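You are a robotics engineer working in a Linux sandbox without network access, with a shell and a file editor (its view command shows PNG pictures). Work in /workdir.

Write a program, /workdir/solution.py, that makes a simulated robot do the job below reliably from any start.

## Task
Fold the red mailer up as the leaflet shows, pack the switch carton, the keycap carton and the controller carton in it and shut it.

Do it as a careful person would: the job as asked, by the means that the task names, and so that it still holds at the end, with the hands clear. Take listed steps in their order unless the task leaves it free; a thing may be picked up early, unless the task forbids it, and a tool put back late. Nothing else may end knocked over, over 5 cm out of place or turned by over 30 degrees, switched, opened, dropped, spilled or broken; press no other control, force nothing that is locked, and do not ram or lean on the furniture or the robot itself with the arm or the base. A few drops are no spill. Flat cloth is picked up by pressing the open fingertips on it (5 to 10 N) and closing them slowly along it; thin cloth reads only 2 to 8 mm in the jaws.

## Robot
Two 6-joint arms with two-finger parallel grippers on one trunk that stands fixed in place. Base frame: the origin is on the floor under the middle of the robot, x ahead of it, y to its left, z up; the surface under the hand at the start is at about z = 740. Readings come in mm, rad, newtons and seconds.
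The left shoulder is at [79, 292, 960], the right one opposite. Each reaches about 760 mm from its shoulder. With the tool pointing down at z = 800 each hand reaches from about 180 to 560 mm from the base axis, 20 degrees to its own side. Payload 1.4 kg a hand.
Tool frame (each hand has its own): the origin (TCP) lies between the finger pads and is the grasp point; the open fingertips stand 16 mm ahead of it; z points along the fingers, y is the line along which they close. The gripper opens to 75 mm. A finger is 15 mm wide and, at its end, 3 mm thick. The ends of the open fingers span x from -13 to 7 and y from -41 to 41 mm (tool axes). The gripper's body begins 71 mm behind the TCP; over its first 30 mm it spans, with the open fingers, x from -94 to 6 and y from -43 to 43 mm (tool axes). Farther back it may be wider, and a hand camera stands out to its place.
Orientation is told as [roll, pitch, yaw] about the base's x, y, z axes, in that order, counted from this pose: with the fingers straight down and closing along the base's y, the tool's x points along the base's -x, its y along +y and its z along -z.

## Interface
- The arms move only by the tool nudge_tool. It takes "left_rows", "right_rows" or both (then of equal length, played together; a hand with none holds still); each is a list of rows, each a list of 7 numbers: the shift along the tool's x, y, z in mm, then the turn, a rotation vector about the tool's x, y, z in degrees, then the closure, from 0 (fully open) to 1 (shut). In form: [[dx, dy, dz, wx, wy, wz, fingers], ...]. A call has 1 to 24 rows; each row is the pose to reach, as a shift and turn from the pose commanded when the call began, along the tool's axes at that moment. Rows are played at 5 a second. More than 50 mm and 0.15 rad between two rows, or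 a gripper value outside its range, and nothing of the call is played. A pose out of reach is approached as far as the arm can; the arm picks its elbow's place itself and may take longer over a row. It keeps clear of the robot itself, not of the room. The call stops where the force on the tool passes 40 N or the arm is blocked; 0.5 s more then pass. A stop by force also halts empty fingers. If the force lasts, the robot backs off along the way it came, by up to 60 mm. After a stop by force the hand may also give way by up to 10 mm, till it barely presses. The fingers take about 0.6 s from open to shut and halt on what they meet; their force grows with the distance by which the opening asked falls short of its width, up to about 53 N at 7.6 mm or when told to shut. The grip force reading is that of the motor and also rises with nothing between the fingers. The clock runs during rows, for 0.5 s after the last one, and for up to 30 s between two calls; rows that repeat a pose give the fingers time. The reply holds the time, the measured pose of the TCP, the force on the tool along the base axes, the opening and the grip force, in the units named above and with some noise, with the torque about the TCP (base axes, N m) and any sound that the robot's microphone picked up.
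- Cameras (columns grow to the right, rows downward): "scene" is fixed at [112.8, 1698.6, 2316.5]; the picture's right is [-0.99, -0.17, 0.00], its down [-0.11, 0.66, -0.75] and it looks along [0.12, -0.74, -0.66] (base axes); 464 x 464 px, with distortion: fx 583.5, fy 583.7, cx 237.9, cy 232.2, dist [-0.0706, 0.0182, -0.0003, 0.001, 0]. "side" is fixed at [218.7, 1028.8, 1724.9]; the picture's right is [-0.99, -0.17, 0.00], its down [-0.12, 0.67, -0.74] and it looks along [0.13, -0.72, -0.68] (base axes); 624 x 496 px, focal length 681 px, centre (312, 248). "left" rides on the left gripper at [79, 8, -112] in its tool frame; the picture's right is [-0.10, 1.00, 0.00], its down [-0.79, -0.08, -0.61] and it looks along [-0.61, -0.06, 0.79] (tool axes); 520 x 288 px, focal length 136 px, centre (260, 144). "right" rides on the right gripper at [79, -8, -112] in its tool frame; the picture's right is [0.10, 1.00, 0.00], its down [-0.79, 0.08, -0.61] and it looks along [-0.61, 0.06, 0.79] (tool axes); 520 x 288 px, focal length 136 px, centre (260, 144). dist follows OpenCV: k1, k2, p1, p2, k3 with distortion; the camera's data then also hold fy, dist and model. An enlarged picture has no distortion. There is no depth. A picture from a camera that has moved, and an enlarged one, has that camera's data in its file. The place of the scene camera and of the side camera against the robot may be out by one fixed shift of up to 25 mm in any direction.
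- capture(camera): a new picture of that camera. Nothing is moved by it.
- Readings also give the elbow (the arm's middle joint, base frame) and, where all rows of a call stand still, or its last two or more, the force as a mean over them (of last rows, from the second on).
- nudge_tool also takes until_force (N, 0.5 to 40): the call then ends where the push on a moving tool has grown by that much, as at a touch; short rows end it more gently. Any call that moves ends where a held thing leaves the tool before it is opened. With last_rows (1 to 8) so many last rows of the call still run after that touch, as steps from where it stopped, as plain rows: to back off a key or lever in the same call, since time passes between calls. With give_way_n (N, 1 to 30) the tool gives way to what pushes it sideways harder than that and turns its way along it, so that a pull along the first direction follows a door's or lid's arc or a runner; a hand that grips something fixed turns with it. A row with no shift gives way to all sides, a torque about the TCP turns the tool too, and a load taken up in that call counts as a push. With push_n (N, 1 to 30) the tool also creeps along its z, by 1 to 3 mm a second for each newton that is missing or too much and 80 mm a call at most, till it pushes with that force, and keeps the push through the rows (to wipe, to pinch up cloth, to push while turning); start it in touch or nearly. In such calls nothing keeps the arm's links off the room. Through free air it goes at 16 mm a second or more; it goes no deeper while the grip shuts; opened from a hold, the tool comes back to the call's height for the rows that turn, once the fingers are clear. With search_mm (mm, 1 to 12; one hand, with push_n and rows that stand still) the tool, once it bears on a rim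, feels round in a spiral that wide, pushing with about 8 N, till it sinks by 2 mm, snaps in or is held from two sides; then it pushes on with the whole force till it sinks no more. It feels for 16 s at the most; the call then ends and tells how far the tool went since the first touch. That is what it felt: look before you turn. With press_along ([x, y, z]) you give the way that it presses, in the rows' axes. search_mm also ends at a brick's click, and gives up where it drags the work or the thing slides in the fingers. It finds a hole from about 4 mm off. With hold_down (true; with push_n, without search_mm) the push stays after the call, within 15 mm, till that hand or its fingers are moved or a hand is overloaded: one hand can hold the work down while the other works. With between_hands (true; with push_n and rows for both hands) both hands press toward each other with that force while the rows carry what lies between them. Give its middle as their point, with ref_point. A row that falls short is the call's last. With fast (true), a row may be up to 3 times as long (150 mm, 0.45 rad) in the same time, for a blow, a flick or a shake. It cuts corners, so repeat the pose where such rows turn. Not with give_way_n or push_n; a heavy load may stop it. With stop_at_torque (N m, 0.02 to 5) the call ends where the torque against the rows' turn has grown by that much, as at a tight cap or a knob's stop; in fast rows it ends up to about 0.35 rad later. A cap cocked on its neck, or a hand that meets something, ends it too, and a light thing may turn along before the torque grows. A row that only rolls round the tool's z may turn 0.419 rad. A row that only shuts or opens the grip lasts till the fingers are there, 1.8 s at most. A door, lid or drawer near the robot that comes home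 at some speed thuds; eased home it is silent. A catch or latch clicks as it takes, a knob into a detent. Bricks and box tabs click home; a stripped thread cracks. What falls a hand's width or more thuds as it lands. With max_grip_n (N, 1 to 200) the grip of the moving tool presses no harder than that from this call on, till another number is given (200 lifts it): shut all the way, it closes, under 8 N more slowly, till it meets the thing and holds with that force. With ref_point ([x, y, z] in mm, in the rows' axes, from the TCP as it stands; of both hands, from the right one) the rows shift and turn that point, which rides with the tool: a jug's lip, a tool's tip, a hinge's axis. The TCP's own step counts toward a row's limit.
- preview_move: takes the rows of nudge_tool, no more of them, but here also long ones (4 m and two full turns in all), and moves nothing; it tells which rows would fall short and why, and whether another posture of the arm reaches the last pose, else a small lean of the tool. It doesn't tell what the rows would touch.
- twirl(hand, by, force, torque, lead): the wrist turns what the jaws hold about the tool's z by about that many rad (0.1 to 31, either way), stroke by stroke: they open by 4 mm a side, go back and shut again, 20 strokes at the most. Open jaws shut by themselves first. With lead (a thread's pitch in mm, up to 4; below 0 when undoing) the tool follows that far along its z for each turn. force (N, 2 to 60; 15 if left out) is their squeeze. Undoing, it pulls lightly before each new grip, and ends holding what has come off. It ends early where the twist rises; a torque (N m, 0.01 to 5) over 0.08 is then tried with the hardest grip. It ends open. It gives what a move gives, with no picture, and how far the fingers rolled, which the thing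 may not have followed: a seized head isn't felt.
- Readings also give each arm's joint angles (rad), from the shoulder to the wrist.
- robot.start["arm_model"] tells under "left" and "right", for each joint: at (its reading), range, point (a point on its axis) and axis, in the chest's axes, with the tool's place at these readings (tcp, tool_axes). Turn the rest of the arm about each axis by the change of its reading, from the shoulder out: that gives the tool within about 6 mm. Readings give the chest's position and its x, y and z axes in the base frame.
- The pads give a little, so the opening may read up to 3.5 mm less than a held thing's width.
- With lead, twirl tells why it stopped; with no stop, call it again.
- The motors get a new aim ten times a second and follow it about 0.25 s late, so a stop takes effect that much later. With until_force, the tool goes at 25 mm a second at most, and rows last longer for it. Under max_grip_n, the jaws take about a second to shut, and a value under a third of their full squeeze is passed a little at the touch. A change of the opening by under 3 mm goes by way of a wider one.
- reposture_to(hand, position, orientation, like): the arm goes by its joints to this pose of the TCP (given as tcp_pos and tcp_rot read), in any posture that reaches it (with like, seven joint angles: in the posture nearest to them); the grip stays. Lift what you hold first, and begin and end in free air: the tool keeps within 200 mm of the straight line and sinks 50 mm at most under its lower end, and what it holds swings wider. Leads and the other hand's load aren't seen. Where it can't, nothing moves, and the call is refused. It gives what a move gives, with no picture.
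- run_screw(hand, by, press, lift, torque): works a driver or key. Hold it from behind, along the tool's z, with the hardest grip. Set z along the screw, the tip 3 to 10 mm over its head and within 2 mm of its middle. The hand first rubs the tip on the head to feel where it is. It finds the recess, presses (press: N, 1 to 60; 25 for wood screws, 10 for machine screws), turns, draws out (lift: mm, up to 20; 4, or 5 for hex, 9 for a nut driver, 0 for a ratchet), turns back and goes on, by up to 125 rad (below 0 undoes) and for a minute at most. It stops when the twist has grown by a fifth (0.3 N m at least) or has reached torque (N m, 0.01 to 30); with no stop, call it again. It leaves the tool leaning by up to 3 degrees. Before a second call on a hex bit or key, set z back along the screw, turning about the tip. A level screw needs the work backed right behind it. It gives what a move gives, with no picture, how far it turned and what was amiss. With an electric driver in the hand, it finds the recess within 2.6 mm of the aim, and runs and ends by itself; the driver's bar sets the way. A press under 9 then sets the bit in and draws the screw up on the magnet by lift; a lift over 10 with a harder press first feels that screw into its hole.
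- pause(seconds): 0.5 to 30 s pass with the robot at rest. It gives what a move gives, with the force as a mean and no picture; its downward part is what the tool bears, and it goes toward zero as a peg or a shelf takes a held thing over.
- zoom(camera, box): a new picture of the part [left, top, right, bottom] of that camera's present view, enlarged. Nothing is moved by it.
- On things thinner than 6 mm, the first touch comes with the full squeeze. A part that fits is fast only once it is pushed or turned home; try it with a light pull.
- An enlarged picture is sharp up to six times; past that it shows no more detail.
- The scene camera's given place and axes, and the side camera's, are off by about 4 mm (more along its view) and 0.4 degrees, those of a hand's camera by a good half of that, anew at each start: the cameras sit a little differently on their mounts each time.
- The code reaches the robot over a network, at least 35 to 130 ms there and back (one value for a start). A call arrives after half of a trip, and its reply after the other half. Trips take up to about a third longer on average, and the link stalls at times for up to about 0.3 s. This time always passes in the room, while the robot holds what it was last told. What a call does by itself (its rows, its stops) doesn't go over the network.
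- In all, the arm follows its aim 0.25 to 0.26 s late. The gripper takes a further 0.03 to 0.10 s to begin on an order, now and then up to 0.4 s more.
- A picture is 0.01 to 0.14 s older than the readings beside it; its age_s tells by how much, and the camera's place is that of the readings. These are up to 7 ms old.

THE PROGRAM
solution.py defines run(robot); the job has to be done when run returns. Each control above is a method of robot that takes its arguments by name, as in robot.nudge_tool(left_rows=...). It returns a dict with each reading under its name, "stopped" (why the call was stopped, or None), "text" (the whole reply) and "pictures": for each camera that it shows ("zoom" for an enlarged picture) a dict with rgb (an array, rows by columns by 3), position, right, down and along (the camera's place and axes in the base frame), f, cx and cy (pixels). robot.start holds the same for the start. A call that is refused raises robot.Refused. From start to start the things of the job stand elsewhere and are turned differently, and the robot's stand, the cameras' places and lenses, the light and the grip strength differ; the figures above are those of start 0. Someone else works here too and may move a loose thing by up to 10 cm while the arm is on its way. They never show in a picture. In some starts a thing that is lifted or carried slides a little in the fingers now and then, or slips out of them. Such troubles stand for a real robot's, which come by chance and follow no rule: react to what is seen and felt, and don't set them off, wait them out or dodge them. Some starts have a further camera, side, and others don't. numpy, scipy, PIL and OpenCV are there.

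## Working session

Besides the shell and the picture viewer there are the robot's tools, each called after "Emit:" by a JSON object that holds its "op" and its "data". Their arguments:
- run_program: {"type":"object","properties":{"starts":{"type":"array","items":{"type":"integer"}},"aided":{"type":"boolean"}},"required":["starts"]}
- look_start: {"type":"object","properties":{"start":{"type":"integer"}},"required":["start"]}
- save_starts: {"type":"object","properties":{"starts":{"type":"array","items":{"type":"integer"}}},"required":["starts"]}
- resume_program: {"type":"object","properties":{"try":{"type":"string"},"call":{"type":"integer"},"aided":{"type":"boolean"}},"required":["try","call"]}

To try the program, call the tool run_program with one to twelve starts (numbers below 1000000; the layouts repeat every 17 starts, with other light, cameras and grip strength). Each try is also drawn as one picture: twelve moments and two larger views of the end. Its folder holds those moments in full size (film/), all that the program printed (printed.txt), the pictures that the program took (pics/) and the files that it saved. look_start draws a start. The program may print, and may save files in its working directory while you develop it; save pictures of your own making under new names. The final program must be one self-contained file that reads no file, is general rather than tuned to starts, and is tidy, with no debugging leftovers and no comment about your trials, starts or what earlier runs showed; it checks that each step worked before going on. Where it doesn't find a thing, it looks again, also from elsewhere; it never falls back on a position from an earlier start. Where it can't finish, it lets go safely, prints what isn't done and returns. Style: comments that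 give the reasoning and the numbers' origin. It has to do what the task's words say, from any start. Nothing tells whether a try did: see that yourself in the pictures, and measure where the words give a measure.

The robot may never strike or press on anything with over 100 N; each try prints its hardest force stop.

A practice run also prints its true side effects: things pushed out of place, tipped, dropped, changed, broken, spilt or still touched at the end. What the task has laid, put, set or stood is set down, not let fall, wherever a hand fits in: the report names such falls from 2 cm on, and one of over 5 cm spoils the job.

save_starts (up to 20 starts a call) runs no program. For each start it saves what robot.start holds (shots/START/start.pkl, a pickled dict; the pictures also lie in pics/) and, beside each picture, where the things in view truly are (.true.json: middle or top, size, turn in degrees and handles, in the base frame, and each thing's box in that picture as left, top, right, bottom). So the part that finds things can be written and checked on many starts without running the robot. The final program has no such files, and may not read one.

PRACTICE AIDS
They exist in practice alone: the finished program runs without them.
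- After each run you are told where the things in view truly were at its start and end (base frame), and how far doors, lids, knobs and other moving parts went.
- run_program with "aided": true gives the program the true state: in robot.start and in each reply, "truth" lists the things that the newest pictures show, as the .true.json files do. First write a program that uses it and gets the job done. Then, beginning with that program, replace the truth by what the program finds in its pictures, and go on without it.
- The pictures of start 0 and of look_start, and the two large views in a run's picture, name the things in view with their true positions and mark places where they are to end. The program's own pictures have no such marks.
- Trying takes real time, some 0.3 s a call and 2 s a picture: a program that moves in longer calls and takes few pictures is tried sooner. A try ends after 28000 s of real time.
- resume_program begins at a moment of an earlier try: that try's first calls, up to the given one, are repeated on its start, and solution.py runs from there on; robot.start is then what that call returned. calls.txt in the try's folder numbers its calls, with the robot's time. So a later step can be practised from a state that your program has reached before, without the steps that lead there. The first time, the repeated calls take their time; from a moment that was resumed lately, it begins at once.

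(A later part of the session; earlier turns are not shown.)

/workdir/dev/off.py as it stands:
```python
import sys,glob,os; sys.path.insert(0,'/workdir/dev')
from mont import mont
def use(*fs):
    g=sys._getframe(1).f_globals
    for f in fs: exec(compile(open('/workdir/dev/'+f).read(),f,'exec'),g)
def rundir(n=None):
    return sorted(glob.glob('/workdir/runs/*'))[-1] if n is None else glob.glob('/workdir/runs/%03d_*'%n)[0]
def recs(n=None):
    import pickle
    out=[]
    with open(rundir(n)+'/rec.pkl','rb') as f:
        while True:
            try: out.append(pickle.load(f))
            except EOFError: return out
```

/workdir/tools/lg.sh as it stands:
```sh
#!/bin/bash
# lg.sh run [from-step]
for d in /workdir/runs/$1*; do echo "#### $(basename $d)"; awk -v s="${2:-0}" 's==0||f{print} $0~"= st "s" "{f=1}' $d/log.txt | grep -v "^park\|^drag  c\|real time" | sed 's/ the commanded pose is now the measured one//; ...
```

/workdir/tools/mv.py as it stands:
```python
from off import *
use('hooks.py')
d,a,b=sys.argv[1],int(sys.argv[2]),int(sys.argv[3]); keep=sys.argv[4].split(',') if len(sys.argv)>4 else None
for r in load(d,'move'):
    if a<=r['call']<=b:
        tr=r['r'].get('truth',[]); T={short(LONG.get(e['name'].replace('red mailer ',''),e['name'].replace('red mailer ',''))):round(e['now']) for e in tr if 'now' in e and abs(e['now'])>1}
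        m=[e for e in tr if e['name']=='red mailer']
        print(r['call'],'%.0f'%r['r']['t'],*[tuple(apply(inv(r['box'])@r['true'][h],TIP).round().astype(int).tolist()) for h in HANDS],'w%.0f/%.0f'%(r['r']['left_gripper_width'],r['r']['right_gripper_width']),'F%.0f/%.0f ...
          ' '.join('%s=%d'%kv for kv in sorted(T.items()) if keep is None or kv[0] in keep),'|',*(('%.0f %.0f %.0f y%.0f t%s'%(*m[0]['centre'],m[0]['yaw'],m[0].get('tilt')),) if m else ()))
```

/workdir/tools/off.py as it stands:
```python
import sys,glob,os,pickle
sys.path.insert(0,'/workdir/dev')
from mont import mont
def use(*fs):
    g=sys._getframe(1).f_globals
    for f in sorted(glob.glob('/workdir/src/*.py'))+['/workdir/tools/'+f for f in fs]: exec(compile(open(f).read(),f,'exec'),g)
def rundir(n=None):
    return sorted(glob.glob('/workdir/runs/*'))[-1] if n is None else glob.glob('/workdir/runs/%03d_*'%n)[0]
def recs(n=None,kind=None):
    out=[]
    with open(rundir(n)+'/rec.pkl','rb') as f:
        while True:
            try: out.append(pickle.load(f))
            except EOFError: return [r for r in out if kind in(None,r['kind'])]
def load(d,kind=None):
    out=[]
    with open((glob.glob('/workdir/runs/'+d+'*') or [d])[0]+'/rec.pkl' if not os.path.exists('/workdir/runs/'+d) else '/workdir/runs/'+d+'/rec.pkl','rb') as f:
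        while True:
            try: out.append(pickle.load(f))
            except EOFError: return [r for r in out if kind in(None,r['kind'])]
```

Emit:
{"op": "run_program", "data": {"starts": [3,8,12,5], "aided": true}}

```text
start 3: the program ran to its end; ended at 779 s after 358 calls; force stops 1, the hardest at 40 N; side effects: none; picture: runs/078_start3/film.png
truly, at the start (base frame, mm): red mailer middle [313.0, 25.0, 741.0], turned -89.0 degrees; switch carton middle [493.0, 246.0, 749.0], turned -125.0 degrees; red mailer inside top [317.0, 25.0, 743.0], turned -89.0 degrees; keycap carton middle [352.0, -318.0, 748.0], turned -103.0 degrees; controller carton middle [471.0, -212.0, 748.0], turned -173.0 degrees; red mailer right inner wall middle [317.0, -161.0, 741.0], turned to -0.0 degrees (shut 90.0, open 0.0); red mailer right wall top middle [316.0, -130.0, 741.0], turned to -0.0 degrees (shut 90.0, open 0.0); red mailer right outer wall middle [316.0, -97.0, 741.0], turned to -0.0 degrees (shut 90.0, open 0.0); red mailer right back ear middle [394.0, -85.0, 741.0], turned to 0.0 degrees (shut 90.0, open 0.0); red mailer right front ear middle [236.0, -89.0, 741.0], turned to -0.0 degrees (shut 90.0, open 0.0); red mailer left front ear middle [231.0, 135.0, 741.0], turned to -0.0 degrees (shut 90.0, open 0.0); red mailer front wall middle [232.0, 23.0, 741.0], turned to 0.0 degrees (shut 90.0, open 0.0); red mailer right lid wing middle [475.0, -74.0, 741.0], turned to 0.0 degrees (shut 90.0, open 0.0); red mailer left outer wall middle [309.0, 147.0, 741.0], turned to -0.0 degrees (shut 90.0, open 0.0); red mailer left wall top middle [309.0, 180.0, 741.0], turned to -0.0 degrees (shut 90.0, open 0.0); red mailer left inner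 wall middle [308.0, 211.0, 741.0], turned to -0.0 degrees (shut 90.0, open 0.0)
truly, at the end (base frame, mm): red mailer middle [417.0, 12.0, 741.0], turned -92.0 degrees; switch carton middle [414.0, 58.0, 752.0], turned 174.0 degrees; red mailer inside top [421.0, 12.0, 743.0], turned -92.0 degrees; keycap carton middle [415.0, -28.0, 751.0], turned 179.0 degrees; controller carton middle [416.0, 17.0, 751.0], turned 178.0 degrees; red mailer right lid wing middle [464.0, -92.0, 850.0], turned to 5.4 degrees (shut 90.0, open 0.0); red mailer left lid wing middle [473.0, 114.0, 850.0], turned to -0.5 degrees (shut 90.0, open 0.0); red mailer left wall top middle [420.0, 103.0, 800.0], turned to 87.0 degrees (shut 90.0, open 0.0); red mailer right wall top middle [415.0, -78.0, 800.0], turned to 77.9 degrees (shut 90.0, open 0.0); red mailer left outer wall middle [420.0, 106.0, 771.0], turned to 89.5 degrees (shut 90.0, open 0.0); red mailer left front ear middle [391.0, 103.0, 769.0], turned to 89.4 degrees (shut 90.0, open 0.0); red mailer right outer wall middle [414.0, -81.0, 771.0], turned to 89.6 degrees (shut 90.0, open 0.0); red mailer left inner wall middle [420.0, 99.0, 772.0], turned to 92.3 degrees (shut 90.0, open 0.0); red mailer right front ear middle [386.0, -77.0, 769.0], turned to 89.5 degrees (shut 90.0, open 0.0); red mailer right inner wall middle [415.0, -74.0, 773.0], turned to 101.3 degrees (shut 90.0, open 0.0); red mailer left back ear middle [449.0, 102.0, 769.0], turned to 89.4 degrees (shut 90.0, open 0.0)
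truly, parts that move: red mailer right inner wall turns from 90 (shut) to 0 (open) degrees: -0 at the start, -0 to 109.5 on the way, 101.3 at the end; red mailer right wall top turns from 90 (shut) to 0 (open) degrees: -0 at the start, -0.2 to 84.2 on the way, 77.9 at the end; red mailer right outer wall turns from 90 (shut) to 0 (open) degrees: -0 at the start, -0 to 90.5 on the way, 89.6 at the end; red mailer right back ear turns from 90 (shut) to 0 (open) degrees: 0 at the start, -8.5 to 146.3 on the way, 89.5 at the end; red mailer right front ear turns from 90 (shut) to 0 (open) degrees: -0 at the start, -12.7 to 150 on the way, 89.5 at the end; red mailer left front ear turns from 90 (shut) to 0 (open) degrees: -0 at the start, -12.7 to 149.1 on the way, 89.4 at the end; red mailer front wall turns from 90 (shut) to 0 (open) degrees: 0 at the start, 0 to 140.9 on the way, 90.3 at the end; red mailer right lid wing turns from 90 (shut) to 0 (open) degrees: 0 at the start, 0 to 16.6 on the way, 5.4 at the end
While trying to roll the left side wall: stopped in row 5 (left hand): the held thing left the tool; the commanded pose is now the measured one
While trying to roll the left side wall: stopped in row 3 (left hand): the force on the tool passed its limit at 40 N (the readings are from after the stop); the commanded pose is now the measured one
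Stopped: the mailer does not look as expected. Not done: pack the keycap carton; fold the tuck; shut the lid

start 8: the program ran to its end; ended at 683 s after 313 calls; force stops 0; side effects: none; picture: runs/078_start8/film.png
truly, at the start (base frame, mm): red mailer middle [336.0, 47.0, 741.0], turned -117.0 degrees; switch carton middle [546.0, 211.0, 749.0], turned -101.0 degrees; red mailer inside top [340.0, 45.0, 743.0], turned -117.0 degrees; keycap carton middle [482.0, -353.0, 748.0], turned -162.0 degrees; controller carton middle [521.0, -196.0, 748.0], turned 172.0 degrees; red mailer right lid wing middle [433.0, -117.0, 741.0], turned to 0.0 degrees (shut 90.0, open 0.0); red mailer right back ear middle [356.0, -89.0, 741.0], turned to 0.0 degrees (shut 90.0, open 0.0); red mailer right inner wall middle [253.0, -120.0, 741.0], turned to -0.0 degrees (shut 90.0, open 0.0); red mailer right wall top middle [267.0, -92.0, 741.0], turned to -0.0 degrees (shut 90.0, open 0.0); red mailer front wall middle [265.0, 83.0, 741.0], turned to 0.0 degrees (shut 90.0, open 0.0); red mailer right outer wall middle [281.0, -63.0, 741.0], turned to -0.0 degrees (shut 90.0, open 0.0); red mailer left front ear middle [316.0, 183.0, 741.0], turned to -0.0 degrees (shut 90.0, open 0.0); red mailer right front ear middle [215.0, -18.0, 741.0], turned to -0.0 degrees (shut 90.0, open 0.0); red mailer left outer wall middle [392.0, 156.0, 741.0], turned to -0.0 degrees (shut 90.0, open 0.0); red mailer lid middle [479.0, -25.0, 741.0], turned to -0.0 degrees (shut 90.0, open 0.0); red mailer left wall top middle [406.0, 185.0, 741.0], turned to -0.0 degrees (shut 90.0, open 0.0)
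truly, at the end (base frame, mm): red mailer middle [436.0, 15.0, 741.0], turned -88.0 degrees; switch carton middle [495.0, 373.0, 749.0], turned -179.0 degrees; red mailer inside top [440.0, 15.0, 743.0], turned -88.0 degrees; keycap carton middle [498.0, -372.0, 748.0], turned -180.0 degrees; controller carton middle [388.0, -373.0, 748.0], turned -179.0 degrees; red mailer right wall top middle [441.0, -115.0, 791.0], turned to 19.8 degrees (shut 90.0, open 0.0); red mailer right inner wall middle [440.0, -93.0, 810.0], turned to 72.6 degrees (shut 90.0, open 0.0); red mailer left inner wall middle [430.0, 201.0, 743.0], turned to 0.7 degrees (shut 90.0, open 0.0); red mailer left lid wing middle [499.0, 120.0, 849.0], turned to 0.0 degrees (shut 90.0, open 0.0); red mailer right lid wing middle [504.0, -86.0, 849.0], turned to 5.6 degrees (shut 90.0, open 0.0); red mailer left wall top middle [431.0, 170.0, 742.0], turned to 0.9 degrees (shut 90.0, open 0.0); red mailer right outer wall middle [440.0, -96.0, 765.0], turned to 52.1 degrees (shut 90.0, open 0.0); red mailer right front ear middle [406.0, -77.0, 772.0], turned to 89.0 degrees (shut 90.0, open 0.0); red mailer left front ear middle [400.0, 104.0, 772.0], turned to 88.3 degrees (shut 90.0, open 0.0); red mailer left outer wall middle [432.0, 137.0, 742.0], turned to 0.5 degrees (shut 90.0, open 0.0); red mailer left back ear middle [466.0, 108.0, 772.0], turned to 83.7 degrees (shut 90.0, open 0.0)
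truly, parts that move: red mailer right lid wing turns from 90 (shut) to 0 (open) degrees: 0 at the start, 0 to 16.7 on the way, 5.6 at the end; red mailer right back ear turns from 90 (shut) to 0 (open) degrees: 0 at the start, -9.3 to 143.8 on the way, 82.8 at the end; red mailer right inner wall turns from 90 (shut) to 0 (open) degrees: -0 at the start, -0 to 125.4 on the way, 72.6 at the end; red mailer right wall top turns from 90 (shut) to 0 (open) degrees: -0 at the start, -4.3 to 76 on the way, 19.8 at the end; red mailer front wall turns from 90 (shut) to 0 (open) degrees: 0 at the start, 0 to 140.4 on the way, 81.1 at the end; red mailer right outer wall turns from 90 (shut) to 0 (open) degrees: -0 at the start, -0 to 91.3 on the way, 52.1 at the end; red mailer left front ear turns from 90 (shut) to 0 (open) degrees: -0 at the start, -11.6 to 152.1 on the way, 88.3 at the end; red mailer right front ear turns from 90 (shut) to 0 (open) degrees: -0 at the start, -11.6 to 150.8 on the way, 89 at the end
While trying to roll the right side wall: stopped in row 5 (right hand): the held thing left the tool; the commanded pose is now the measured one
While trying to roll the right side wall: stopped in row 5 (right hand): the held thing left the tool; the commanded pose is now the measured one
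While trying to roll the right side wall: stopped in row 5 (right hand): the held thing left the tool; the commanded pose is now the measured one
Stopped: could not roll the right side wall. Not done: roll the right side wall; lift the left flap; roll the left side wall; pack the switch carton; pack the controller carton; pack the keycap carton; fold the tuck; shut the lid

start 12: the program ran to its end; ended at 672 s after 315 calls; force stops 0; side effects: none; picture: runs/078_start12/film.png
truly, at the start (base frame, mm): red mailer middle [363.0, 6.0, 741.0], turned -132.0 degrees; switch carton middle [469.0, 347.0, 749.0], turned -4.0 degrees; red mailer inside top [366.0, 3.0, 743.0], turned -132.0 degrees; keycap carton middle [483.0, -300.0, 748.0], turned -73.0 degrees; controller carton middle [387.0, -328.0, 748.0], turned -169.0 degrees; red mailer front wall middle [304.0, 60.0, 741.0], turned to 0.0 degrees (shut 90.0, open 0.0); red mailer left front ear middle [381.0, 142.0, 741.0], turned to -0.0 degrees (shut 90.0, open 0.0); red mailer left outer wall middle [446.0, 96.0, 741.0], turned to -0.0 degrees (shut 90.0, open 0.0); red mailer left wall top middle [468.0, 120.0, 741.0], turned to -0.0 degrees (shut 90.0, open 0.0); red mailer right front ear middle [229.0, -24.0, 741.0], turned to -0.0 degrees (shut 90.0, open 0.0); red mailer right lid wing middle [412.0, -178.0, 741.0], turned to 0.0 degrees (shut 90.0, open 0.0); red mailer right back ear middle [346.0, -131.0, 741.0], turned to 0.0 degrees (shut 90.0, open 0.0); red mailer back wall middle [423.0, -49.0, 741.0], turned to -0.0 degrees (shut 90.0, open 0.0); red mailer left inner wall middle [489.0, 143.0, 741.0], turned to -0.0 degrees (shut 90.0, open 0.0); red mailer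 right outer wall middle [281.0, -85.0, 741.0], turned to -0.0 degrees (shut 90.0, open 0.0); red mailer left back ear middle [497.0, 35.0, 741.0], turned to 0.0 degrees (shut 90.0, open 0.0)
truly, at the end (base frame, mm): red mailer middle [441.0, 18.0, 741.0], turned -88.0 degrees; switch carton middle [485.0, 381.0, 749.0], turned 1.0 degrees; red mailer inside top [445.0, 19.0, 743.0], turned -88.0 degrees; keycap carton middle [490.0, -369.0, 748.0], turned 1.0 degrees; controller carton middle [384.0, -370.0, 748.0], turned -179.0 degrees; red mailer right inner wall middle [444.0, -98.0, 815.0], turned to 72.0 degrees (shut 90.0, open 0.0); red mailer right wall top middle [444.0, -113.0, 790.0], turned to 3.1 degrees (shut 90.0, open 0.0); red mailer left inner wall middle [435.0, 205.0, 743.0], turned to 0.6 degrees (shut 90.0, open 0.0); red mailer left lid wing middle [510.0, 124.0, 848.0], turned to 0.0 degrees (shut 90.0, open 0.0); red mailer right lid wing middle [515.0, -83.0, 848.0], turned to 0.6 degrees (shut 90.0, open 0.0); red mailer left wall top middle [436.0, 173.0, 742.0], turned to 0.8 degrees (shut 90.0, open 0.0); red mailer right outer wall middle [444.0, -93.0, 764.0], turned to 51.8 degrees (shut 90.0, open 0.0); red mailer right front ear middle [410.0, -72.0, 772.0], turned to 89.6 degrees (shut 90.0, open 0.0); red mailer left front ear middle [404.0, 110.0, 772.0], turned to 84.1 degrees (shut 90.0, open 0.0); red mailer left outer wall middle [437.0, 141.0, 742.0], turned to 0.6 degrees (shut 90.0, open 0.0); red mailer right back ear middle [478.0, -72.0, 773.0], turned to 87.1 degrees (shut 90.0, open 0.0)
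truly, parts that move: red mailer front wall turns from 90 (shut) to 0 (open) degrees: 0 at the start, 0 to 139.9 on the way, 81 at the end; red mailer left front ear turns from 90 (shut) to 0 (open) degrees: -0 at the start, -10.5 to 146 on the way, 84.1 at the end; red mailer left outer wall turns from 90 (shut) to 0 (open) degrees: -0 at the start, -0.1 to 4 on the way, 0.6 at the end; red mailer left wall top turns from 90 (shut) to 0 (open) degrees: -0 at the start, -0.2 to 1 on the way, 0.8 at the end; red mailer right front ear turns from 90 (shut) to 0 (open) degrees: -0 at the start, -10.5 to 150.8 on the way, 89.6 at the end; red mailer right lid wing turns from 90 (shut) to 0 (open) degrees: 0 at the start, -3.8 to 16.5 on the way, 0.6 at the end; red mailer right back ear turns from 90 (shut) to 0 (open) degrees: 0 at the start, -7.3 to 149 on the way, 87.1 at the end; red mailer back wall turns from 90 (shut) to 0 (open) degrees: -0 at the start, -0 to 92.2 on the way, 79.6 at the end
While trying to roll the right side wall: stopped in row 3 (right hand): the held thing left the tool; the commanded pose is now the measured one
While trying to roll the right side wall: stopped in row 2 (right hand): the arm was blocked; the commanded pose is now the measured one
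While trying to roll the right side wall: stopped in row 2 (right hand): the arm was blocked; the commanded pose is now the measured one
Stopped: could not roll the right side wall. Not done: roll the right side wall; lift the left flap; roll the left side wall; pack the switch carton; pack the controller carton; pack the keycap carton; fold the tuck; shut the lid

start 5: the program ran to its end; ended at 664 s after 303 calls; force stops 0; side effects: none; picture: runs/078_start5/film.png
truly, at the start (base frame, mm): red mailer middle [402.0, -94.0, 741.0], turned -83.0 degrees; switch carton middle [464.0, 201.0, 749.0], turned 40.0 degrees; red mailer inside top [406.0, -93.0, 743.0], turned -83.0 degrees; keycap carton middle [483.0, -429.0, 748.0], turned 98.0 degrees; controller carton middle [359.0, -440.0, 748.0], turned 160.0 degrees; red mailer left front ear middle [310.0, 8.0, 741.0], turned to -0.0 degrees (shut 90.0, open 0.0); red mailer right front ear middle [338.0, -215.0, 741.0], turned to -0.0 degrees (shut 90.0, open 0.0); red mailer left outer wall middle [387.0, 28.0, 741.0], turned to -0.0 degrees (shut 90.0, open 0.0); red mailer left wall top middle [383.0, 60.0, 741.0], turned to -0.0 degrees (shut 90.0, open 0.0); red mailer front wall middle [323.0, -104.0, 741.0], turned to 0.0 degrees (shut 90.0, open 0.0); red mailer left inner wall middle [379.0, 91.0, 741.0], turned to -0.0 degrees (shut 90.0, open 0.0); red mailer right wall top middle [422.0, -247.0, 741.0], turned to -0.0 degrees (shut 90.0, open 0.0); red mailer right inner wall middle [426.0, -279.0, 741.0], turned to -0.0 degrees (shut 90.0, open 0.0); red mailer right outer wall middle [418.0, -215.0, 741.0], turned to -0.0 degrees (shut 90.0, open 0.0); red mailer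 left back ear middle [467.0, 28.0, 741.0], turned to 0.0 degrees (shut 90.0, open 0.0); red mailer right back ear middle [495.0, -195.0, 741.0], turned to 0.0 degrees (shut 90.0, open 0.0)
truly, at the end (base frame, mm): red mailer middle [429.0, 9.0, 741.0], turned -91.0 degrees; switch carton middle [477.0, 375.0, 749.0], turned 0.0 degrees; red mailer inside top [433.0, 9.0, 743.0], turned -91.0 degrees; keycap carton middle [481.0, -374.0, 748.0], turned -180.0 degrees; controller carton middle [373.0, -374.0, 748.0], turned -180.0 degrees; red mailer right wall top middle [426.0, -120.0, 791.0], turned to 31.8 degrees (shut 90.0, open 0.0); red mailer right inner wall middle [427.0, -95.0, 806.0], turned to 72.0 degrees (shut 90.0, open 0.0); red mailer right lid wing middle [494.0, -95.0, 849.0], turned to 5.7 degrees (shut 90.0, open 0.0); red mailer left inner wall middle [433.0, 195.0, 743.0], turned to 0.5 degrees (shut 90.0, open 0.0); red mailer left lid wing middle [501.0, 111.0, 848.0], turned to 0.0 degrees (shut 90.0, open 0.0); red mailer left wall top middle [432.0, 164.0, 742.0], turned to 0.7 degrees (shut 90.0, open 0.0); red mailer right outer wall middle [426.0, -102.0, 765.0], turned to 52.1 degrees (shut 90.0, open 0.0); red mailer left front ear middle [397.0, 101.0, 772.0], turned to 85.9 degrees (shut 90.0, open 0.0); red mailer right front ear middle [393.0, -80.0, 772.0], turned to 89.5 degrees (shut 90.0, open 0.0); red mailer left outer wall middle [431.0, 132.0, 742.0], turned to 0.6 degrees (shut 90.0, open 0.0); red mailer right back ear middle [461.0, -84.0, 773.0], turned to 82.5 degrees (shut 90.0, open 0.0)
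truly, parts that move: red mailer left front ear turns from 90 (shut) to 0 (open) degrees: -0 at the start, -10.2 to 149.2 on the way, 85.9 at the end; red mailer right front ear turns from 90 (shut) to 0 (open) degrees: -0 at the start, -10.2 to 155.8 on the way, 89.5 at the end; red mailer left outer wall turns from 90 (shut) to 0 (open) degrees: -0 at the start, -0.1 to 4.5 on the way, 0.6 at the end; red mailer left wall top turns from 90 (shut) to 0 (open) degrees: -0 at the start, -0.2 to 0.9 on the way, 0.7 at the end; red mailer front wall turns from 90 (shut) to 0 (open) degrees: 0 at the start, 0 to 139.7 on the way, 80.9 at the end; red mailer left inner wall turns from 90 (shut) to 0 (open) degrees: -0 at the start, -0 to 0.6 on the way, 0.5 at the end; red mailer right wall top turns from 90 (shut) to 0 (open) degrees: -0 at the start, -0.2 to 70.6 on the way, 31.8 at the end; red mailer right inner wall turns from 90 (shut) to 0 (open) degrees: -0 at the start, -0 to 123.4 on the way, 72 at the end
While trying to roll the right side wall: stopped in row 5 (right hand): the held thing left the tool; the commanded pose is now the measured one
Stopped: could not roll the right side wall. Not done: roll the right side wall; lift the left flap; roll the left side wall; pack the switch carton; pack the controller carton; pack the keycap carton; fold the tuck; shut the lid
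```

```bash
cd /workdir; W=260 tools/lg.sh 078 3 | cut -c1-260
```

```text
#### 078_start12
 > c73 t99 [0.003] @322 -8 -114 err -11 -3 -0.7 |  > c79 t109 [0.004] @294 -19 -92 err -11 -2 -0.5 | 
lift_back  c91 t152  > c94 t154 [0.003] @289 -17 -93 err -12 -3 -0.7 | back=77/78? [st4] > c100 t163 [0.01] @424 -1 -91 err -11 -3 -0.9 | back=70/78?
start_front  c109 t190  > c116 t200 [0.001] @451 9 -100 err -10 -5 -0.8 | front=23/24? back=69/70? rw=6/5 [st5] > c122 t210 [0.007] @428 1 -92 err -11 -4 -0.5 | 
raise_front  c127 t230  > c134 t240 [0.006] @429 1 -92 err -10 -4 -0.5 | front=79/81? back=69/70? [st6]
raise_back  c145 t276  > c152 t284 [0.014] @428 1 -92 err -11 -4 -0.6 | front=79/81? back=80/81? [st7]
fold_ears right c162 t315  > c169 t325 [0.014] @430 1 -92 err -9 -4 -0.8 | front=74/75? back=71/70? rfe=33/86 rbe=79/82
fold_ears right c175 t344  > c182 t354 [0.011] @430 1 -92 err -9 -4 -0.9 | front=74/75? back=71/70? rfe=88/90 rbe=78/82 [st8]
fold_ears left c192 t384  > c199 t394 [0.015] @429 1 -92 err -10 -4 -0.8 | front=76/76? back=71/71? lfe=86/84 lbe=82/83? [st9]
start_flap right c206 t413  > c209 t417 [0.016] @429 8 -91 err -10 -4 -0.6 | back=71/71? ro=29/28 [st10]
roll_side right c225 t464  > c232 t474 [0.021] @428 8 -90 err -10 -5 -0.3 | front=81/81? back=78/80? ro=53/52 rt=89/37 ri=10/66 rbe=90/82
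  !! call 243 stopped in row 3 (right hand): the held thing left the tool; ['stopped in row 3 (right hand): the held thing left the tool; the commanded pose is now the measured one']
XX roll_side right call 243 Trouble('stopped in row 3 (right hand): the held thing left the tool;')
withdraw  c250 t526  > c257 t536 [0.022] @428 6 -91 err -10 -4 -0.8 | front=81/81? back=79/80? ro=50/52 rt=83/29 ri=11/68 rbe=90/82
  !! call 269 stopped in row 2 (right hand): the arm was blocked; ['stopped in row 2 (right hand): the arm was blocked; the commanded pose is now the measured one']
XX roll_side right call 269 Trouble('stopped in row 2 (right hand): the arm was blocked;')
withdraw  c276 t589  > c283 t598 [0.019] @429 9 -90 err -10 -4 -0.5 | front=81/81? back=79/80? ro=49/52 rt=57/5 ri=19/71
  !! call 295 stopped in row 2 (right hand): the arm was blocked; ['stopped in row 2 (right hand): the arm was blocked; the commanded pose is now the measured one']
XX roll_side right call 295 Trouble('stopped in row 2 (right hand): the arm was blocked;')
withdraw  c302 t652  > c309 t661 [0.018] @431 14 -89 err -10 -4 -1.0 | front=81/81? back=79/80? ro=49/52 rt=52/3 ri=24/72
withdraw  c315 t672 

#### 078_start3
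 > c71 t100 [0.002] @295 -14 -89 err 5 -1 -0.0 | 
lift_back  c83 t142  > c86 t144 [0.002] @292 -12 -90 err 5 -1 0.2 | back=77/78? lid=5/3? [st4] > c92 t154 [0.008] @421 -2 -90 err 6 -3 -0.0 | back=70/78?
start_front  c101 t181  > c108 t190 [0.003] @444 9 -99 err 6 -2 0.2 | front=25/26? back=68/69? lid=3/1? rw=7/5 [st5] > c114 t200 [0.005] @430 1 -91 err 6 -2 -0.4 | 
raise_front  c119 t221  > c126 t230 [0.007] @430 1 -91 err 6 -2 -0.4 | front=80/81? back=68/69? [st6]
raise_back  c131 t274  > c138 t282 [0.012] @430 1 -92 err 6 -2 -0.7 | front=80/81? back=82/83? lid=4/3? [st7]
fold_ears right c148 t312  > c155 t322 [0.011] @430 2 -92 err 6 -0 -0.8 | front=76/77? back=73/73? lid=4/3? rfe=35/87 rbe=83/84
fold_ears right c161 t341  > c168 t351 [0.011] @430 2 -92 err 6 -0 -0.8 | front=76/77? back=73/73? lid=4/3? rfe=85/89 rbe=83/84 [st8]
fold_ears left c178 t382  > c185 t391 [0.013] @431 2 -92 err 6 -0 -0.9 | front=76/77? back=71/71? lfe=89/86 lbe=80/82? [st9]
start_flap right c192 t410  > c195 t414 [0.01] @432 6 -91 err 5 -1 -0.4 | back=71/71? ro=27/25 [st10]
  !! call 209 'heard: click']
roll_side right c211 t459 click > c218 t469 [0.016] @431 7 -91 err 6 -1 0.1 | front=90/90? back=83/83? lid=3/3? ro=89/90 rt=71/79 ri=99/101 [st11]
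start_flap left c225 t489  > c228 t493 [0.02] @427 4 -91 err 6 -2 -0.1 | back=82/83? lo=29/24 rt=70/78 [st12]
  !! call 236 stopped in row 5 (left hand): the held thing left the tool; ['stopped in row 5 (left hand): the held thing left the tool; the commanded pose is now the measured one']
XX roll_side left call 236 Trouble('stopped in row 5 (left hand): the held thing left the tool;')
withdraw  c243 t538  > c250 t547 [0.034] @426 7 -91 err 6 1 0.2 | front=90/90? back=88/90? lo=78/50 lt=40/55 li=17/29 rt=69/78
  !! call 261 stopped in row 3 (left hand): the force on the tool passed its limit at 40 N (the readings are from after the stop); ['stopped in row 3 (left hand): the force on the tool passed its limit at 40 N (the readings are from after the stop); the comman
XX roll_side left call 261 Trouble('stopped in row 3 (left hand): the force on the tool passed its limit at 40 N (the readings are from after the stop); the commanded pose is no
withdraw  c268 t599  > c275 t608 [0.032] @426 5 -91 err 7 -0 0.0 | front=90/90? back=88/88? lo=89/90 lt=76/80 li=15/99 lbe=81/89? rt=68/78
  !! call 277 'heard: click']
roll_side left c291 t655  > c298 t665 [0.035] @422 4 -91 err 7 -1 0.2 | front=90/90? back=89/91? lid=1/3? lo=90/90 lt=75/87 li=97/92 rt=67/78 [st13]
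pick switch c303 t678 p25 w37.4 s 480 374 (12 -0 0)
pack switch c309 t689  > c316 t694 [0.082, 0.079] @422 4 -91 err 6 -0 -0.2 | front=111/90? lt=62/87 rt=55/78
  in_tray True switch uvz [-40.  -6.  12.] yaw 0 tilt 0 [st14]
pick controller c321 t710 p25 w31.1 c 374 -376 (7 2 0)
pack controller c327 t722  > c334 t727 [0.088, 0.093] @424 9 -92 err 7 -2 -0.0 | lt=59/87 lbe=82/89 rt=59/78 rfe=101/90 rbe=82/90?
  in_tray True controller uvz [-1. -2. 11.] yaw 3 tilt 0 [st15]
pick keycap c339 t744 p25 w38.8 k 482 -374 (6 0 -1)
pack keycap c345 t756 
XX look  call 352 Trouble('the mailer does not look as expected')
withdraw  c358 t778 

#### 078_start5
 > c72 t98 [0.002] @340 -29 -90 err -3 0 0.2 |  > c78 t107 [0.002] @335 -21 -90 err -2 0 -0.1 | 
lift_back  c90 t150  > c93 t152 [0.002] @331 -19 -91 err -3 -0 0.1 | back=77/78? lid=3/1? [st4] > c99 t161 [0.004] @425 -3 -90 err -3 -0 -0.1 | 
start_front  c108 t188  > c115 t198 [0.001] @447 8 -99 err -3 -0 0.2 | front=24/25? back=68/69? rw=7/6 [st5] > c121 t207 [0.002] @429 -0 -91 err -3 -0 -0.4 | 
raise_front  c126 t228  > c133 t238 [0.003] @429 0 -91 err -3 -1 -0.4 | front=79/80? back=69/69? [st6]
raise_back  c141 t286  > c148 t295 [0.008] @428 0 -92 err -3 0 -0.6 | front=80/80? back=81/82? [st7]
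fold_ears right c158 t325  > c165 t335 [0.007] @429 1 -92 err -2 1 -0.6 | front=75/75? back=71/71? rfe=34/88 rbe=82/82
fold_ears right c171 t354  > c178 t364 [0.007] @429 1 -92 err -2 1 -0.7 | front=74/75? back=71/71? rfe=90/93 rbe=82/82 [st8]
fold_ears left c188 t395  > c195 t405 [0.008] @429 0 -92 err -3 0 -0.8 | front=76/76? back=71/70? lfe=89/86 lbe=82/82? [st9]
start_flap right c202 t424  > c205 t428 [0.003] @431 6 -92 err -3 1 -0.5 | back=70/71? ro=27/26 [st10]
roll_side right c221 t473  > c228 t483 [0.014] @430 6 -91 err -3 -1 -0.4 | front=81/81? back=80/80? ro=50/52 rt=102/38 ri=89/67 rbe=90/82
roll_side right c244 t529  > c251 t539 [0.014] @429 7 -91 err -2 0 -0.5 | front=81/81? back=80/81? ro=52/52 rt=86/37 ri=104/70 rbe=90/82
  !! call 260 stopped in row 5 (right hand): the held thing left the tool; ['stopped in row 5 (right hand): the held thing left the tool; the commanded pose is now the measured one']
XX roll_side right call 260 Trouble('stopped in row 5 (right hand): the held thing left the tool;')
withdraw  c267 t588  > c274 t597 [0.013] @430 8 -92 err -2 -0 0.1 | front=81/81? back=81/81? ro=52/52 rt=23/27 ri=74/71 rbe=90/82
roll_side right c290 t644  > c297 t654 [0.014] @427 9 -91 err -2 -0 -0.4 | front=81/81? back=80/80? ro=51/52 rt=103/32 ri=87/72 rbe=90/82
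withdraw  c303 t664 

#### 078_start8
 > c77 t97 [0.003] @283 -13 -91 err -20 -0 -0.2 | 
lift_back  c89 t138  > c92 t140 [0.003] @276 -8 -93 err -21 -1 0.1 | back=77/77? rw=4/4 [st4] > c98 t149 [0.016] @420 -0 -91 err -19 -0 0.0 | back=69/77?
start_front  c107 t174  > c114 t183 [0.011] @446 12 -100 err -19 -0 0.0 | front=23/24? back=68/69? rw=6/6 [st5] > c120 t192 [0.015] @423 1 -91 err -20 -1 0.3 | 
raise_front  c125 t212  > c132 t221 [0.013] @424 2 -91 err -19 -0 -0.6 | front=80/81? back=68/69? [st6]
raise_back  c138 t295  > c145 t303 [0.007] @423 1 -91 err -19 -1 0.1 | front=80/81? back=82/83? [st7]
fold_ears right c155 t332  > c162 t341 [0.018] @424 1 -91 err -18 -1 -0.0 | front=75/75? back=72/72? rfe=33/87 rbe=81/83
fold_ears right c168 t360  > c175 t369 [0.016] @425 2 -91 err -17 -0 -0.0 | front=74/75? back=72/72? rfe=88/89 rbe=80/83? [st8]
fold_ears left c185 t398  > c192 t407 [0.019] @423 2 -91 err -19 -0 -0.2 | front=76/77? back=72/72? lfe=31/86 lbe=81/84?
fold_ears left c198 t426  > c205 t435 [0.02] @423 1 -91 err -19 -1 -0.1 | front=76/76? back=72/72? lfe=89/90 lbe=82/84? [st9]
start_flap right c212 t453  > c215 t457 [0.013] @421 8 -90 err -20 1 -0.4 | back=72/72? ro=24/23 [st10]
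roll_side right c231 t500  > c238 t509 [0.012] @420 10 -90 err -19 -0 0.4 | front=81/81? back=80/82? ro=50/52 rt=103/42 ri=88/63 rbe=90/83?
  !! call 247 stopped in row 5 (right hand): the held thing left the tool; ['stopped in row 5 (right hand): the held thing left the tool; the commanded pose is now the measured one']
XX roll_side right call 247 Trouble('stopped in row 5 (right hand): the held thing left the tool;')
withdraw  c254 t555  > c261 t563 [0.011] @419 10 -89 err -19 -0 -0.4 | front=81/81? back=82/82? ro=52/52 rt=2/31 ri=95/66
  !! call 270 stopped in row 5 (right hand): the held thing left the tool; ['stopped in row 5 (right hand): the held thing left the tool; the commanded pose is now the measured one']
XX roll_side right call 270 Trouble('stopped in row 5 (right hand): the held thing left the tool;')
withdraw  c277 t610  > c284 t619 [0.01] @418 13 -89 err -19 -0 0.0 | front=81/81? back=81/82? ro=51/52 rt=6/21 ri=88/71
  !! call 293 stopped in row 5 (right hand): the held thing left the tool; ['stopped in row 5 (right hand): the held thing left the tool; the commanded pose is now the measured one']
XX roll_side right call 293 Trouble('stopped in row 5 (right hand): the held thing left the tool;')
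withdraw  c300 t666  > c307 t673 [0.01] @418 14 -88 err -18 -1 -0.1 | front=81/81? back=81/82? ro=52/52 rt=1/20 ri=91/73
withdraw  c313 t683 
```

```bash
cd /workdir; K=front,back,ro,rt,ri,rfe,rbe; python3 tools/mv.py 078_start3 196 211 $K | cut -c1-140; echo; python3 tools/mv.py 078_start8 216 231 $K| cut -c1-140; echo;  python3 tools/mv.py 078_start5 206 221 $K| cut -c1-140; echo; K=front,back,lo,lt,li,lfe,lbe; python3 tools/mv.py 078_start3 229 291 $K | cut -c1-140
```

```text
196 419 (-56, -55, 37) (254, -9, 48) w42/0 F1/-1 back=72 front=82 ri=2 ro=25 rt=4 | 427 7 741 y-91 t0
197 423 (-56, -55, 36) (254, -9, 48) w3/0 F0/-0 back=72 front=86 ri=2 ro=25 rt=4 | 426 7 742 y-91 t0
198 427 (-58, -53, 34) (238, 21, 108) w3/0 F13/-1 back=72 front=90 rfe=89 ri=2 rt=4 | 426 7 742 y-91 t0
199 432 (-58, -53, 34) (245, 8, 92) w3/0 F14/1 back=83 front=90 ri=2 rt=4 | 426 7 742 y-91 t0
200 435 (-58, -53, 34) (239, -8, 14) w3/0 F13/2 back=83 front=90 ri=2 ro=23 rt=4 | 426 7 742 y-91 t0
201 438 (-58, -53, 34) (99, -10, 41) w3/0 F14/-0 front=90 rbe=89 rfe=89 ri=2 ro=88 rt=3 | 426 7 742 y-91 t0
202 442 (-58, -53, 34) (72, -9, 32) w3/43 F13/2 back=82 front=90 rbe=90 rfe=90 ri=51 ro=90 rt=81 | 427 8 741 y-90 t0
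203 444 (-58, -53, 34) (82, -5, 11) w3/25 F13/2 back=83 front=90 rbe=90 rfe=90 ri=79 ro=90 rt=84 | 427 8 741 y-90 t0
204 446 (-58, -53, 34) (90, -5, 11) w3/9 F15/-1 back=83 front=90 rbe=90 rfe=90 ri=110 ro=90 rt=71 | 427 8 742 y-90 t0
205 447 (-58, -53, 34) (91, -7, 9) w3/9 F13/8 back=83 front=90 rbe=90 rfe=90 ri=110 ro=90 rt=71 | 427 8 741 y-90 t0
206 448 (-59, -53, 34) (90, -10, 8) w3/9 F12/20 back=83 front=90 rbe=90 rfe=90 ri=108 ro=90 rt=72 | 427 8 741 y-90 t0
207 450 (-58, -53, 34) (89, -11, 7) w3/10 F14/23 back=83 front=90 rbe=90 rfe=90 ri=105 ro=90 rt=75 | 427 8 741 y-90 t0
208 451 (-58, -53, 34) (91, -11, 6) w3/14 F12/24 back=83 front=90 rbe=90 rfe=90 ri=102 ro=90 rt=78 | 427 8 741 y-90 t0
209 453 (-59, -53, 34) (91, -11, 7) w3/17 F15/25 back=83 front=90 rbe=90 rfe=90 ri=101 ro=90 rt=80 | 427 9 741 y-90 t0
210 457 (-58, -53, 34) (129, -49, 109) w3/26 F14/-0 back=83 front=90 rfe=90 ri=101 ro=90 rt=79 | 427 9 742 y-90 t0
211 459 (-90, -61, 113) (129, -50, 109) w31/26 F-2/0 front=90 rbe=89 rfe=90 ri=101 ro=90 rt=79 | 425 8 741 y-91 t0

216 462 (-57, -56, 37) (255, -9, 50) w42/0 F1/1 back=72 front=81 ri=1 ro=23 rt=1 | 441 7 741 y-90 t0
217 464 (-57, -56, 35) (255, -10, 49) w3/0 F1/1 back=72 front=86 ri=1 ro=23 rt=1 | 438 7 742 y-90 t0
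218 468 (-59, -57, 33) (240, 20, 108) w3/0 F11/1 back=72 front=90 rfe=89 ri=1 rt=1 | 438 7 742 y-90 t0
219 474 (-59, -57, 33) (244, 9, 93) w3/0 F13/1 back=83 front=90 ri=1 rt=1 | 438 7 742 y-90 t0
220 477 (-59, -57, 33) (241, -9, 14) w3/0 F11/1 back=83 front=90 ri=1 ro=19 rt=1 | 438 7 742 y-90 t0
221 479 (-60, -57, 32) (100, -11, 41) w3/0 F13/0 front=90 rbe=88 rfe=89 ro=84 | 438 8 742 y-90 t0
222 484 (-62, -57, 33) (72, -10, 32) w3/40 F12/3 back=81 front=90 rbe=90 rfe=90 ri=64 ro=90 rt=71 | 439 11 741 y-89 t0
223 486 (-62, -57, 33) (80, -7, 10) w3/25 F14/0 back=81 front=90 rbe=89 rfe=89 ri=97 ro=89 rt=67 | 439 11 741 y-89 t0
224 487 (-62, -57, 33) (89, -6, 10) w3/9 F14/-0 back=81 front=90 rbe=90 rfe=90 ri=111 ro=90 rt=69 | 438 11 742 y-89 t0
225 488 (-62, -57, 33) (89, -9, 7) w3/9 F13/7 back=81 front=90 rbe=90 rfe=90 ri=111 ro=90 rt=69 | 438 11 741 y-89 t0
226 490 (-62, -57, 33) (86, -12, 5) w3/9 F11/16 back=81 front=90 rbe=90 rfe=90 ri=111 ro=90 rt=69 | 438 11 741 y-89 t0
227 491 (-62, -57, 33) (85, -14, 2) w3/10 F12/20 back=82 front=90 rbe=90 rfe=90 ri=110 ro=90 rt=70 | 438 11 741 y-89 t0
228 492 (-62, -57, 33) (88, -16, 1) w3/14 F14/21 back=82 front=90 rbe=90 rfe=90 ri=109 ro=90 rt=72 | 438 11 741 y-89 t0
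229 493 (-62, -57, 33) (88, -14, 2) w3/17 F14/21 back=82 front=90 rbe=90 rfe=90 ri=104 ro=90 rt=76 | 438 11 741 y-89 t0
230 497 (-62, -57, 33) (131, -49, 109) w3/26 F13/0 back=82 front=90 rfe=90 ri=107 ro=90 rt=72 | 438 11 742 y-90 t0
231 500 (-89, -63, 113) (130, -50, 109) w30/26 F-1/1 front=81 rbe=83 rfe=89 ri=63 ro=52 rt=42 | 439 10 741 y-90 t0

206 433 (-56, -55, 37) (255, -10, 49) w42/0 F1/1 back=71 front=81 rfe=92 ri=1 ro=26 rt=3 | 434 5 741 y-91 t0
207 436 (-54, -55, 36) (255, -10, 49) w3/0 F1/1 back=71 front=86 rfe=92 ri=1 ro=26 rt=2 | 433 5 742 y-91 t0
208 440 (-58, -53, 34) (239, 18, 108) w3/0 F12/-1 back=71 front=90 rfe=92 ri=1 rt=2 | 433 5 742 y-91 t0
209 446 (-58, -53, 34) (245, 7, 94) w3/0 F12/1 back=82 front=90 ri=1 rt=2 | 433 5 742 y-91 t0
210 448 (-59, -53, 34) (239, -9, 15) w3/0 F11/2 back=82 front=90 ri=1 ro=22 rt=2 | 433 5 742 y-91 t0
211 451 (-59, -53, 34) (99, -10, 42) w3/0 F14/-1 front=90 rbe=89 rfe=92 ri=1 ro=88 rt=2 | 433 5 742 y-91 t0
212 456 (-60, -54, 33) (72, -10, 34) w3/43 F12/1 back=80 front=90 rbe=90 rfe=93 ri=67 ro=90 rt=65 | 434 7 741 y-91 t0
213 458 (-60, -54, 33) (80, -7, 11) w3/25 F12/1 back=81 front=90 rbe=89 rfe=90 ri=102 ro=89 rt=62 | 434 7 742 y-91 t0
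214 460 (-60, -54, 33) (90, -5, 12) w3/9 F13/0 back=81 front=90 rbe=90 rfe=90 ri=116 ro=90 rt=64 | 434 7 742 y-91 t0
215 461 (-60, -54, 33) (90, -7, 10) w3/9 F13/7 back=81 front=90 rbe=90 rfe=90 ri=116 ro=90 rt=63 | 434 7 741 y-91 t0
216 462 (-60, -54, 33) (88, -11, 8) w3/9 F12/19 back=81 front=90 rbe=90 rfe=90 ri=116 ro=90 rt=64 | 434 7 741 y-91 t0
217 463 (-60, -53, 33) (89, -12, 6) w3/10 F12/21 back=81 front=90 rbe=90 rfe=90 ri=115 ro=90 rt=64 | 434 7 741 y-91 t0
218 464 (-60, -53, 33) (90, -11, 6) w3/14 F14/23 back=81 front=90 rbe=90 rfe=90 ri=114 ro=90 rt=66 | 434 7 741 y-91 t0
219 466 (-60, -53, 33) (90, -11, 6) w3/17 F13/23 back=81 front=90 rbe=90 rfe=90 ri=112 ro=90 rt=68 | 434 7 741 y-91 t0
220 470 (-59, -54, 33) (131, -49, 111) w3/26 F14/-1 back=80 front=90 rfe=89 ri=67 ro=52 rt=38 | 433 7 742 y-91 t0
221 473 (-91, -63, 115) (131, -50, 111) w30/26 F-2/0 front=81 rbe=82 rfe=89 ri=67 ro=52 rt=38 | 433 7 741 y-91 t0

229 498 (-254, -10, 48) (56, -55, 36) w0/42 F1/1 back=83 front=90 li=5 lt=6 | 421 6 741 y-91 t0
230 501 (-254, -10, 48) (54, -54, 36) w0/3 F0/-1 back=83 front=87 li=5 lt=6 | 420 6 743 y-91 t1
231 505 (-240, 20, 110) (57, -54, 34) w0/3 F-1/13 back=83 front=90 li=5 lt=6 | 420 6 742 y-91 t0
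232 511 (-244, 8, 94) (57, -53, 34) w0/3 F0/14 back=90 front=91 li=5 lt=6 | 420 6 742 y-91 t0
233 514 (-241, -11, 14) (57, -52, 35) w0/3 F1/12 back=90 front=91 li=5 lt=6 | 420 6 742 y-91 t0
234 516 (-100, -9, 42) (58, -52, 35) w0/3 F-1/14 front=91 lbe=89 lfe=89 li=4 lo=87 lt=5 | 420 6 742 y-91 t0
235 521 (-74, -8, 34) (57, -53, 35) w42/3 F1/12 front=90 lbe=90 lfe=90 li=30 lo=90 lt=99 | 420 6 741 y-91 t0
236 523 (-83, -4, 23) (54, -51, 36) w25/3 F-0/0 front=90 lbe=90 lfe=90 li=59 lo=90 lt=99 | 421 6 742 y-91 t0
237 526 (-81, -3, 23) (55, -51, 36) w56/3 F1/-0 front=90 lbe=89 lfe=89 li=46 lo=88 lt=94 | 421 6 742 y-91 t0
238 527 (-82, -40, 92) (55, -51, 36) w56/3 F0/2 front=90 lfe=87 li=29 lo=51 lt=55 | 420 6 742 y-91 t0
239 529 (-82, -40, 93) (58, -52, 35) w56/32 F-1/1 front=90 lfe=86 li=29 lo=50 lt=55 | 420 6 741 y-91 t0
240 530 (-82, -40, 93) (97, -51, 105) w56/32 F-1/-0 lbe=85 lfe=86 li=29 lo=50 lt=55 | 420 6 741 y-91 t0
241 532 (-239, -24, 148) (97, -51, 105) w56/32 F0/-0 front=90 li=29 lt=55 | 420 6 741 y-91 t0
242 538 (-239, -24, 148) (242, -16, 150) w56/32 F-0/0 lbe=85 lfe=86 li=29 lo=50 lt=55 | 420 6 741 y-91 t0
243 538 (-239, -24, 148) (242, -16, 150) w56/32 F-0/-2 lbe=85 lfe=86 li=29 lo=50 lt=55 | 420 6 741 y-91 t0
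244 541 (-239, -25, 149) (243, -16, 152) w0/0 F-1/-0 lbe=85 lfe=86 li=29 lo=50 lt=55 | 420 6 741 y-91 t0
247 544 (-200, 86, 77) (199, 92, 79) w0/0 F-0/0 lbe=85 lfe=86 li=29 lo=50 lt=55 | 420 6 741 y-91 t0
250 547 (-239, -23, 148) (240, -16, 150) w0/0 F0/-0 lbe=85 lfe=86 li=29 lo=50 lt=55 | 420 6 741 y-91 t0
251 555 (-255, -7, 47) (59, -56, 34) w0/42 F0/0 back=88 front=90 lfe=86 lt=55 | 420 6 741 y-91 t0
252 558 (-255, -7, 47) (57, -55, 34) w0/3 F-0/-0 back=88 front=87 lfe=86 lt=55 | 418 7 742 y-91 t1
253 562 (-239, 20, 106) (61, -55, 31) w0/3 F-1/14 back=88 front=90 li=29 lt=55 | 418 7 742 y-91 t0
254 568 (-243, 10, 92) (61, -55, 32) w0/3 F1/13 back=89 front=91 li=29 lt=55 | 418 7 742 y-90 t1
255 570 (-239, -10, 11) (61, -55, 32) w0/3 F1/12 back=89 front=91 lo=50 lt=55 | 418 7 742 y-90 t1
256 573 (-97, -13, 41) (61, -54, 32) w0/3 F-1/13 front=91 lbe=89 lfe=89 li=29 lo=87 lt=55 | 418 7 742 y-90 t1
257 578 (-73, -11, 29) (60, -55, 32) w43/3 F1/13 front=90 lbe=89 lfe=89 li=58 lo=86 lt=79 | 418 6 741 y-91 t0
258 579 (-80, -9, 19) (61, -54, 31) w25/3 F8/13 front=90 lbe=90 lfe=90 li=60 lo=90 lt=98 | 418 6 741 y-91 t0
259 581 (-84, -7, 20) (61, -55, 31) w19/3 F5/13 front=90 lbe=89 lfe=89 li=83 lo=89 lt=83 | 418 6 741 y-91 t0
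260 582 (-84, -8, 19) (61, -54, 31) w18/3 F14/10 front=90 lbe=89 lfe=90 li=88 lo=90 lt=80 | 418 6 741 y-91 t0
261 584 (-86, -9, 6) (59, -53, 33) w10/3 F1/1 front=90 lbe=90 lfe=90 li=110 lo=90 lt=70 | 419 5 741 y-91 t0
262 586 (-91, -10, 8) (59, -53, 34) w40/3 F2/1 front=90 lbe=89 lfe=90 li=99 lo=90 lt=80 | 419 5 741 y-91 t0
263 587 (-85, -43, 78) (59, -53, 34) w40/3 F-1/1 front=90 lbe=89 lfe=90 li=99 lo=90 lt=80 | 419 5 741 y-91 t0
264 589 (-85, -43, 78) (60, -54, 33) w40/33 F0/1 front=90 lbe=89 lfe=90 li=99 lo=90 lt=80 | 419 5 741 y-91 t0
265 590 (-85, -43, 78) (100, -53, 102) w40/33 F-0/-1 lbe=89 lfe=90 li=99 lo=90 lt=80 | 419 5 741 y-91 t0
266 592 (-239, -24, 148) (100, -53, 103) w40/33 F-0/0 back=88 front=90 | 419 5 741 y-91 t0
267 598 (-239, -24, 148) (241, -17, 151) w40/33 F-0/1 lfe=90 li=99 lo=90 lt=80 | 419 5 741 y-91 t0
268 599 (-239, -24, 148) (242, -17, 151) w40/33 F-0/-0 lfe=90 li=99 lo=90 lt=80 | 419 5 741 y-91 t0
269 601 (-239, -24, 150) (243, -17, 152) w0/0 F-0/-1 lfe=90 li=99 lo=90 lt=80 | 419 5 741 y-91 t0
272 604 (-199, 85, 77) (200, 92, 79) w0/0 F-1/0 lbe=89 lfe=90 li=99 lo=90 lt=80 | 419 5 741 y-91 t0
275 608 (-239, -23, 147) (241, -16, 150) w0/0 F1/-0 lfe=90 li=99 lo=90 lt=80 | 419 5 741 y-91 t0
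276 616 (-253, -12, 46) (58, -57, 35) w0/42 F0/1 back=88 front=90 lfe=90 li=99 | 419 5 741 y-91 t0
277 619 (-253, -12, 46) (57, -56, 35) w0/3 F1/1 back=88 front=89 lfe=89 li=99 | 417 6 743 y-91 t2
278 623 (-239, 19, 107) (60, -56, 32) w0/3 F-1/13 back=88 front=90 lfe=89 | 417 6 741 y-91 t0
279 629 (-243, 7, 91) (60, -55, 33) w0/3 F1/12 back=91 front=90 lfe=90 | 416 6 742 y-91 t0
280 632 (-239, -12, 12) (60, -55, 33) w0/3 F0/12 back=91 front=90 lfe=90 lo=90 | 416 6 742 y-91 t0
281 634 (-96, -16, 42) (60, -56, 33) w0/3 F0/13 front=90 lbe=90 lfe=90 li=98 lo=90 lt=81 | 416 6 742 y-91 t0
282 639 (-75, -19, 24) (60, -56, 32) w43/3 F0/13 front=90 lbe=90 lfe=90 li=97 lo=90 lt=82 | 417 5 742 y-91 t0
283 640 (-82, -15, 6) (60, -56, 32) w25/3 F1/13 front=90 lbe=89 lfe=89 li=95 lo=90 lt=84 | 417 5 741 y-91 t0
284 642 (-89, -11, 10) (60, -56, 32) w9/3 F0/12 front=90 lbe=90 lfe=90 li=95 lo=90 lt=85 | 417 5 742 y-91 t0
285 643 (-89, -13, 8) (60, -56, 32) w9/3 F10/12 front=90 lbe=90 lfe=90 li=95 lo=90 lt=85 | 417 5 741 y-91 t0
286 644 (-88, -16, 6) (61, -55, 32) w9/3 F20/12 front=90 lbe=90 lfe=90 li=95 lo=90 lt=86 | 417 5 741 y-91 t0
287 646 (-89, -18, 5) (61, -55, 32) w10/3 F25/12 front=90 lbe=90 lfe=90 li=94 lo=90 lt=86 | 417 5 741 y-91 t0
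288 647 (-89, -16, 6) (61, -55, 32) w13/3 F24/13 front=90 lbe=90 lfe=90 li=93 lo=90 lt=88 | 417 5 741 y-91 t0
289 648 (-90, -17, 5) (61, -55, 32) w17/3 F26/14 front=90 lbe=90 lfe=90 li=93 lo=90 lt=88 | 417 5 741 y-91 t0
290 652 (-130, -52, 109) (61, -56, 32) w26/3 F-0/14 front=90 lfe=89 li=92 lo=90 lt=87 | 417 5 742 y-91 t0
291 655 (-130, -52, 109) (92, -63, 111) w26/30 F1/-1 lfe=89 li=92 lo=90 lt=87 | 415 5 741 y-91 t0
```

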